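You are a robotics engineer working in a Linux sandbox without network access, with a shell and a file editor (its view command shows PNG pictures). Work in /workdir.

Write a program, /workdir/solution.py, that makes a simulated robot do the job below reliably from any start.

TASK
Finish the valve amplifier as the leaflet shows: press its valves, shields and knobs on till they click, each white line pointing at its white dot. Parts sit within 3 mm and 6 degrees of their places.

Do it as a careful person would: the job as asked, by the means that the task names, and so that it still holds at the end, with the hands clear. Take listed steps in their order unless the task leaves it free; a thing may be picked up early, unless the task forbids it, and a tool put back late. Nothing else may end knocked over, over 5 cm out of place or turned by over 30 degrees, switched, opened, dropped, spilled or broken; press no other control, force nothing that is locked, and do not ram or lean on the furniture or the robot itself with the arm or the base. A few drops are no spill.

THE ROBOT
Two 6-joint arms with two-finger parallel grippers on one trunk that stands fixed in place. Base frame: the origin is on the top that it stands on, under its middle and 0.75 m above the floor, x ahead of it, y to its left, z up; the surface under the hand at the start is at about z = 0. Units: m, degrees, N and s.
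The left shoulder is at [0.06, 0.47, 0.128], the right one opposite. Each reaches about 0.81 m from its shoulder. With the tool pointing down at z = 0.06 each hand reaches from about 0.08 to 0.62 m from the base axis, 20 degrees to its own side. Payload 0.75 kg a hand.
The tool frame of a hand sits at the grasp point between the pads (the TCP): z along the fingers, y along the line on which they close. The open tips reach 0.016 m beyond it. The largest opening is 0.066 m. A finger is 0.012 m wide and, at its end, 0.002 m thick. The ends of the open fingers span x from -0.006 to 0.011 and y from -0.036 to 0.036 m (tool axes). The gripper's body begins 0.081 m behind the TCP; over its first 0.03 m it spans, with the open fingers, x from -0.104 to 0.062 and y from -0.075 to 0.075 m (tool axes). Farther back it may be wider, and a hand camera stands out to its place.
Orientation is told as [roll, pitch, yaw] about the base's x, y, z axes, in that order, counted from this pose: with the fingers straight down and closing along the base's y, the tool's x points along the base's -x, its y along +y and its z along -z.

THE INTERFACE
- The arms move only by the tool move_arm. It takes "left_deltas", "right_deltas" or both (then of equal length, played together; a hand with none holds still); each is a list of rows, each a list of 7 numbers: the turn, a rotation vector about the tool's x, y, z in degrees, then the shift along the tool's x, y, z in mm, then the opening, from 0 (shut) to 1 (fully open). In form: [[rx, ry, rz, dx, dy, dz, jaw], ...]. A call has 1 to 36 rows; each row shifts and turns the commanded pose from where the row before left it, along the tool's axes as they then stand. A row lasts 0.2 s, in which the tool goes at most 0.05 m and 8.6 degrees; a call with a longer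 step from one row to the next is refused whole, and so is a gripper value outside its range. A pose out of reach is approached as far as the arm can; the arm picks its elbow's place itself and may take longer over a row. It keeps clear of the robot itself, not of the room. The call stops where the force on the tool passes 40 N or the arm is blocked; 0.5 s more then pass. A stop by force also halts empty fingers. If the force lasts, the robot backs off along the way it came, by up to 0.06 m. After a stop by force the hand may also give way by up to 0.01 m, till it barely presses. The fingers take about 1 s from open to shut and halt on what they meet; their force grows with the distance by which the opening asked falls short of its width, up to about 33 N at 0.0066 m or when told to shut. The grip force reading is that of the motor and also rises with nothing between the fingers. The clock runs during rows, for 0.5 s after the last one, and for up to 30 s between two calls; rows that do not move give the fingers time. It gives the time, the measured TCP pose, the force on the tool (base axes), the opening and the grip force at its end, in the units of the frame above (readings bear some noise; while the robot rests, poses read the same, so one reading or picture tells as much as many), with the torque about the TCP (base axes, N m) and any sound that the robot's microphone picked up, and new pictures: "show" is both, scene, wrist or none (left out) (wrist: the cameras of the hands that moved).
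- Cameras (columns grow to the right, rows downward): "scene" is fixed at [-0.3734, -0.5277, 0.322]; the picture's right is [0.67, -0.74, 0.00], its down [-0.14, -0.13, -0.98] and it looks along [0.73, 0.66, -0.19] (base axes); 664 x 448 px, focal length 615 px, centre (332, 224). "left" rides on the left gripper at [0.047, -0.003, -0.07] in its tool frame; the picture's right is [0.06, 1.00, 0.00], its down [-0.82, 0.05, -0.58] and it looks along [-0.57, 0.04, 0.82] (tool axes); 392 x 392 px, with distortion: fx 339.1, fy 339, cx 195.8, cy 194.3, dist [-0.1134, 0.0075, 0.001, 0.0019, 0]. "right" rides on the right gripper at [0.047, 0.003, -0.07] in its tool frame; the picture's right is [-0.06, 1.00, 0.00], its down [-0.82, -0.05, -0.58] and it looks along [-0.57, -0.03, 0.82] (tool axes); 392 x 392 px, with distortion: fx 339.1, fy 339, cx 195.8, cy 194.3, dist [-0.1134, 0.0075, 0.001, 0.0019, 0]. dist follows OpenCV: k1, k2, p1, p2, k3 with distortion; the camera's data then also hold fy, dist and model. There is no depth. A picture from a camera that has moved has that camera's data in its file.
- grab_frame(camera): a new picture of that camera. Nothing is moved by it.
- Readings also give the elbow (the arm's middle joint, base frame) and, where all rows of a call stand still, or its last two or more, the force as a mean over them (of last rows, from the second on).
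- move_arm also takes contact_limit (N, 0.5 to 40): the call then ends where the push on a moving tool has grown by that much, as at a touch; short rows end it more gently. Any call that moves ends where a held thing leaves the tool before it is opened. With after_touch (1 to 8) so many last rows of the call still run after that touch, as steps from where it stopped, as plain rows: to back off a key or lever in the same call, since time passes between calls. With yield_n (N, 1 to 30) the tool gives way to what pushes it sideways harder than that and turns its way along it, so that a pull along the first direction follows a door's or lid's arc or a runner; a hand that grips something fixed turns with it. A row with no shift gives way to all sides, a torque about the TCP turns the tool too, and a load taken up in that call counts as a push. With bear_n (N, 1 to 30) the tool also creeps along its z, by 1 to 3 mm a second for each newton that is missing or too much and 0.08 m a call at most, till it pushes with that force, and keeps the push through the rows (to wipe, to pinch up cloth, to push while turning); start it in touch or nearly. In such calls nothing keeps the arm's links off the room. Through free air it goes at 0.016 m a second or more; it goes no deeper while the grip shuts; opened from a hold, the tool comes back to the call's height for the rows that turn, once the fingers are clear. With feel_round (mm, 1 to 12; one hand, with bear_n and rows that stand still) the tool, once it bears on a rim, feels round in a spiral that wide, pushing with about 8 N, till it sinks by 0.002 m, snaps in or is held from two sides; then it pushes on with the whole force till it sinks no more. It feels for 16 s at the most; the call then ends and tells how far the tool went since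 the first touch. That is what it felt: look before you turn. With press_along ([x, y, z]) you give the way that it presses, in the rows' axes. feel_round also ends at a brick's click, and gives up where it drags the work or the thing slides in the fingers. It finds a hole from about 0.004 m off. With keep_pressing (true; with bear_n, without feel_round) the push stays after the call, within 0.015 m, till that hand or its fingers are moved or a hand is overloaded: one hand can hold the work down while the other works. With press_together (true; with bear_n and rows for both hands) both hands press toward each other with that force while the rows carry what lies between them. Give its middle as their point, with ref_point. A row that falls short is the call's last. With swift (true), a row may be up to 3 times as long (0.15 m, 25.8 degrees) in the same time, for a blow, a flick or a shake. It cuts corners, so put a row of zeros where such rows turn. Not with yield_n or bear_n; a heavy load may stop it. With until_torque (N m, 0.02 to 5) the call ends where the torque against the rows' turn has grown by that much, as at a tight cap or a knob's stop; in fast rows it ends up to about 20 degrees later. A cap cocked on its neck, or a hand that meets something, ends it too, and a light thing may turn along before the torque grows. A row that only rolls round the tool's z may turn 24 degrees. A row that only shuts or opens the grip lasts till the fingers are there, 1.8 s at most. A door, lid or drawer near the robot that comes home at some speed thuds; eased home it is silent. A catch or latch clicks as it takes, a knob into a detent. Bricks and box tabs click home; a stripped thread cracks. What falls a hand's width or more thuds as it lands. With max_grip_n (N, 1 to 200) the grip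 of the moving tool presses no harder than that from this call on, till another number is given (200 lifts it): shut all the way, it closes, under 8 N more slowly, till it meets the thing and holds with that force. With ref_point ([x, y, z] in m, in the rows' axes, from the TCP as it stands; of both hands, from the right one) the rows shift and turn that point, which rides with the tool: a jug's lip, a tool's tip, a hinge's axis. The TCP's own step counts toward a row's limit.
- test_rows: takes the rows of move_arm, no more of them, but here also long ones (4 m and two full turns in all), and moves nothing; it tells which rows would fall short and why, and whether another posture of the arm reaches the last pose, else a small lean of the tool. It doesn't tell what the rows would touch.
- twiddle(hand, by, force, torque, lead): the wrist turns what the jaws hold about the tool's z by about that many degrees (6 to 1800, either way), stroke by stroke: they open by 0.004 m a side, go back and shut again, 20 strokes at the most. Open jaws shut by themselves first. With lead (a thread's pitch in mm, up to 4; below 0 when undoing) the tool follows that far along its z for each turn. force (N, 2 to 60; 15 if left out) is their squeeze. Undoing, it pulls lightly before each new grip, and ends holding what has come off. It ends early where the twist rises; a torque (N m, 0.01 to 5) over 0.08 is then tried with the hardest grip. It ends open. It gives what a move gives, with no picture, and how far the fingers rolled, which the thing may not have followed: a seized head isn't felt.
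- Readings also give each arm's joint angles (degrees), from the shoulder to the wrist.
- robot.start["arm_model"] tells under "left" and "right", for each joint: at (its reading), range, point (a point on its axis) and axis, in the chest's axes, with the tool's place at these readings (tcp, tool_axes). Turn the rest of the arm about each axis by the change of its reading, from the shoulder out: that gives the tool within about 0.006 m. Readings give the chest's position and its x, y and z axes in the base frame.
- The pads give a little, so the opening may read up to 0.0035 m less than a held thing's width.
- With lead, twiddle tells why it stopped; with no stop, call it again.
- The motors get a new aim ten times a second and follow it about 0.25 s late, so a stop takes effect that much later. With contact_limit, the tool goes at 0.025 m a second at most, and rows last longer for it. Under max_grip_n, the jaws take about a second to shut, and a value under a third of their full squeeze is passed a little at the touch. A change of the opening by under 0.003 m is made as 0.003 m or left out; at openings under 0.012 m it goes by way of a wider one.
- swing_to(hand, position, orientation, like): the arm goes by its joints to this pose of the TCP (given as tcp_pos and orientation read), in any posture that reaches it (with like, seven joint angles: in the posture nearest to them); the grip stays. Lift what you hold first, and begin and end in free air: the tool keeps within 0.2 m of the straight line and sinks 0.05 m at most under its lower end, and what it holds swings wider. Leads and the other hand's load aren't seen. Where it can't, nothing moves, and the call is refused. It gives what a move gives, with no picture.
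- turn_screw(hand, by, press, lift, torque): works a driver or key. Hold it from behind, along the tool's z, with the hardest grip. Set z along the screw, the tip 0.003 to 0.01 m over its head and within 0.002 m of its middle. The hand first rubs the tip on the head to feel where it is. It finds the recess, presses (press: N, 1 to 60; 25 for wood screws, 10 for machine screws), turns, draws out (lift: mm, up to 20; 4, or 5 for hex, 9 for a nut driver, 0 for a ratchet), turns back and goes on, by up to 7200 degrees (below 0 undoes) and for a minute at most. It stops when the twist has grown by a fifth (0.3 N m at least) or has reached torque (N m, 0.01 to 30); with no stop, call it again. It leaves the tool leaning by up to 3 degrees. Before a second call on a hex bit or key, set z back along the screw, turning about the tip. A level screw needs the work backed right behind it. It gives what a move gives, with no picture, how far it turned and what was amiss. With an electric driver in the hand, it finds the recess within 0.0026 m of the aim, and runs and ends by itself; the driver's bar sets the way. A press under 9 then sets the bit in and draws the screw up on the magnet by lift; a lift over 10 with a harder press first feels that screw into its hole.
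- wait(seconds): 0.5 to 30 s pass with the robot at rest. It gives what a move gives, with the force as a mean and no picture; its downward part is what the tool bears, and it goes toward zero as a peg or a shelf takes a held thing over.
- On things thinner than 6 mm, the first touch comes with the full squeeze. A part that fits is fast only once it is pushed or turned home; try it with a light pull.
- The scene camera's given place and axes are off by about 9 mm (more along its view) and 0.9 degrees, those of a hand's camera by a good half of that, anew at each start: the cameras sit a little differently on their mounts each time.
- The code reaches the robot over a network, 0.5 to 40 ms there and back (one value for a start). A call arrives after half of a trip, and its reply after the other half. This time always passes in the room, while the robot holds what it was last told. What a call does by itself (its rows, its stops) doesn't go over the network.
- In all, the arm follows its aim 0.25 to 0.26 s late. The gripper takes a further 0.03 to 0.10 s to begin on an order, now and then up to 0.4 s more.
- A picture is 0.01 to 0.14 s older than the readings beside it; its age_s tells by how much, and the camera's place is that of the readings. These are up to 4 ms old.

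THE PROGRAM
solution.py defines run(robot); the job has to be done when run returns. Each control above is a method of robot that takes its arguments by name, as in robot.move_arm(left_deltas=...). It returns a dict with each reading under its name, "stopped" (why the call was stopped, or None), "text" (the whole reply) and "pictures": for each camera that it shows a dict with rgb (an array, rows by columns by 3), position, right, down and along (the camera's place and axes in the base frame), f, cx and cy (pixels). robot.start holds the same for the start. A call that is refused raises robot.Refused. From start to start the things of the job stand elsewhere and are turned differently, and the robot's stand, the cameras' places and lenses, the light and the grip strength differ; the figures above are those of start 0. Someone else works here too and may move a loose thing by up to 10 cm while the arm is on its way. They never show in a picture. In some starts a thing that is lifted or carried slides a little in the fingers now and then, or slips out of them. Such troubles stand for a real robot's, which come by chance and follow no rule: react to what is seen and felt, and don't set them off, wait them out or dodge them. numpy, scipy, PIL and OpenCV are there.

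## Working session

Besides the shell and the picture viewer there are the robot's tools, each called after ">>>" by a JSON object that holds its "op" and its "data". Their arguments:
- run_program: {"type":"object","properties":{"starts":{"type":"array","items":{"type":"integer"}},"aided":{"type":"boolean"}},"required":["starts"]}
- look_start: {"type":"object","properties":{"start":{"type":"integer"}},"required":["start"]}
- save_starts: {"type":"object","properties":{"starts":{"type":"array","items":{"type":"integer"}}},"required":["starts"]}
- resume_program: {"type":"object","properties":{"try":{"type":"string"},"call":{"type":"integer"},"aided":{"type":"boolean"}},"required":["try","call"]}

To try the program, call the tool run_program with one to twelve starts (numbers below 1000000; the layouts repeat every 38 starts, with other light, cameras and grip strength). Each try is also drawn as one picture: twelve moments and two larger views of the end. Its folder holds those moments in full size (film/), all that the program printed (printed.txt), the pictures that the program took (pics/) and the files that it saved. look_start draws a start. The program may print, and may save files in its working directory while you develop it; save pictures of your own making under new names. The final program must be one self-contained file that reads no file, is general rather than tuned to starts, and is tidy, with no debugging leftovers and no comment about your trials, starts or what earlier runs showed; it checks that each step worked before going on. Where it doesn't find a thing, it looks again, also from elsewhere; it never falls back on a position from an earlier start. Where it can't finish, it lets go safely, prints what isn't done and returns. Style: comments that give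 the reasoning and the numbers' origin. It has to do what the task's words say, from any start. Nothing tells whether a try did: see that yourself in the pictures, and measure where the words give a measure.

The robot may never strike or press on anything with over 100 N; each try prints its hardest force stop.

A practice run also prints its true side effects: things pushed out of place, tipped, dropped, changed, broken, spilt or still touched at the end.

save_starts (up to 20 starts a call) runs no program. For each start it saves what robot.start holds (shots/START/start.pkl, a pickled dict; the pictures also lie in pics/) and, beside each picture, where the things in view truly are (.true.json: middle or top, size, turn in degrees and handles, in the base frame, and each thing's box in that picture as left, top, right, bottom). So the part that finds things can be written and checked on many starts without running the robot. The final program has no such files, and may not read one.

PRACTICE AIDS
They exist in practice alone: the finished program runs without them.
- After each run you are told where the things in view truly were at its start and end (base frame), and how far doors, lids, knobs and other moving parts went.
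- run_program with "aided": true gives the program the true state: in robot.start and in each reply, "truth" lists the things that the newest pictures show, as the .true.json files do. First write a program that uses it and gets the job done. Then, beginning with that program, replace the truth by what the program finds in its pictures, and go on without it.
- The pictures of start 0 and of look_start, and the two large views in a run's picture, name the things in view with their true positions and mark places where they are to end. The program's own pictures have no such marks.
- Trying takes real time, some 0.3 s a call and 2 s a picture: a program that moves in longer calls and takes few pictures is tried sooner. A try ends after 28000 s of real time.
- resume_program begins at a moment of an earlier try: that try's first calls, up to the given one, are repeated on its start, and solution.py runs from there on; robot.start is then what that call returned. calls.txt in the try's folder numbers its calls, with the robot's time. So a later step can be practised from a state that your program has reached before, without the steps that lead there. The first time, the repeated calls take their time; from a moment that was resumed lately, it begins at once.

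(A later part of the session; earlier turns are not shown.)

>>> {"op": "resume_program", "data": {"try": "053_start281", "call": 1008, "aided": true}}

```text
start 281: the program ran to its end; ended at 2105 s after 0 calls; force stops 0; side effects: none; picture: runs/054_start281/film.png
truly, at the start (base frame, m): valve amplifier middle [0.317, 0.046, 0.051], turned 98.0 degrees; short valve middle [0.154, 0.328, 0.015], turned 81.0 degrees; short valve middle [0.17, 0.257, 0.015], turned 176.0 degrees; tall valve middle [0.33, 0.289, 0.058], turned -94.0 degrees; tall valve middle [0.325, 0.228, 0.058], turned -94.0 degrees; valve shield middle [0.354, -0.125, 0.046], turned -86.0 degrees; valve shield middle [0.371, -0.234, 0.024], turned -165.0 degrees; pointer knob middle [0.294, -0.168, 0.017], turned 57.0 degrees; pointer knob middle [0.309, -0.105, 0.017], turned -179.0 degrees; pointer knob middle [0.235, -0.191, 0.017], turned -79.0 degrees; knob board middle [0.306, -0.162, 0.004], turned -86.0 degrees; valve board middle [0.292, 0.261, 0.012], turned -94.0 degrees; red plug middle [0.262, -0.291, 0.007], turned 90.0 degrees; amplifier leaflet middle [0.578, 0.062, 0.133], turned -93.0 degrees; red patch lead middle [0.392, -0.312, 0.003]; red plug middle [0.262, -0.333, 0.007], turned 90.0 degrees
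truly, at the end (base frame, m): valve amplifier middle [0.317, 0.046, 0.051], turned 98.0 degrees; tall valve middle [0.316, 0.072, 0.099], turned 98.0 degrees; tall valve middle [0.309, 0.121, 0.099], turned 97.0 degrees; valve shield middle [0.323, 0.021, 0.088], turned 11.0 degrees; valve shield middle [0.329, -0.028, 0.088], turned -108.0 degrees; pointer knob middle [0.377, 0.054, 0.061], turned 98.0 degrees; pointer knob middle [0.368, 0.115, 0.061], turned 98.0 degrees; valve board middle [0.292, 0.262, 0.012], turned -94.0 degrees; amplifier leaflet middle [0.578, 0.062, 0.133], turned -93.0 degrees; synthesizer tune knob middle [0.358, -0.496, 0.064], turned to 135.0 degrees (shut 0.0, open 270.0); synthesizer speed knob middle [0.358, -0.552, 0.064], turned to 135.0 degrees (shut 0.0, open 270.0); synthesizer decay knob middle [0.358, -0.608, 0.064], turned to 135.0 degrees (shut 0.0, open 270.0); patch synthesizer middle [0.302, -0.58, 0.029], turned -90.0 degrees; green plug middle [0.262, -0.416, 0.007], turned 90.0 degrees; green plug middle [0.262, -0.374, 0.007], turned 90.0 degrees; synthesizer level knob middle [0.358, -0.664, 0.064], turned to 135.0 degrees (shut 0.0, open 270.0)
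truly, parts that move: synthesizer tune knob turns from 0 (shut) to 270 (open) degrees: 135 at the start, 135 to 135 on the way, 135 at the end; synthesizer speed knob turns from 0 (shut) to 270 (open) degrees: 135 at the start, 135 to 135 on the way, 135 at the end; synthesizer decay knob turns from 0 (shut) to 270 (open) degrees: 135 at the start, 135 to 135 on the way, 135 at the end; synthesizer level knob turns from 0 (shut) to 270 (open) degrees: 135 at the start, 135 to 135 on the way, 135 at the end
valve amplifier [0.317, 0.046, 0.051] 98.0 0
short valve [0.323, 0.021, 0.086] 98.0 0
short valve [0.329, -0.028, 0.086] 99.0 0
tall valve [0.316, 0.072, 0.099] 98.0 0
tall valve [0.309, 0.121, 0.099] 97.0 0
valve shield [0.323, 0.021, 0.088] 11.0 0
valve shield [0.329, -0.028, 0.088] -108.0 0
pointer knob [0.385, -0.007, 0.061] 98.0 0
pointer knob [0.377, 0.054, 0.061] 98.0 0
pointer knob [0.368, 0.115, 0.061] 98.0 0
valve board [0.292, 0.262, 0.012] -94.0 0
```

```bash
cd /workdir && cp final_053.py solution.py && cmp solution.py runs/053_start284/solution.py && python3 -c "import solution; print(solution.run)" && sed -n 1,32p solution.py && grep -n -i "start [0-9]\|trial\|earlier run\|debug\|pickle\|imwrite" solution.py
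```

```text
<function run at 0x7f05205efba0>
"""Finishes the valve amplifier: two short valves, two tall ones, two shields and three knobs, in the
leaflet's order.

The hands are truly some degrees from where they read, and a valve finds its socket only from about 1.5 mm off.
So each arm is first calibrated against the marks on the amplifier's deck. All else is then found in the hand
cameras' pictures, by laying outlines over them.

A part is looked at closely before it is taken. One that lies on its side, or can't be held so that the hand
fits between the parts on the deck, is first put down handier. It is then lowered into its place by feel, turned
till its white line points at the dot, and pressed till it is heard to click. After any setback the hand is
emptied and the scene is looked at anew.

Lengths are in m and angles in radians unless they are said to be otherwise.
"""

from collections import Counter, namedtuple

import cv2
import numpy as np
from scipy import ndimage
from scipy.optimize import least_squares
from scipy.spatial.transform import Rotation

MM = 0.001
DEG = np.pi / 180
EX, EY, UP = np.eye(3)
SIDES = ("left", "right")


class Setback(Exception):
    """A step didn't work."""
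```

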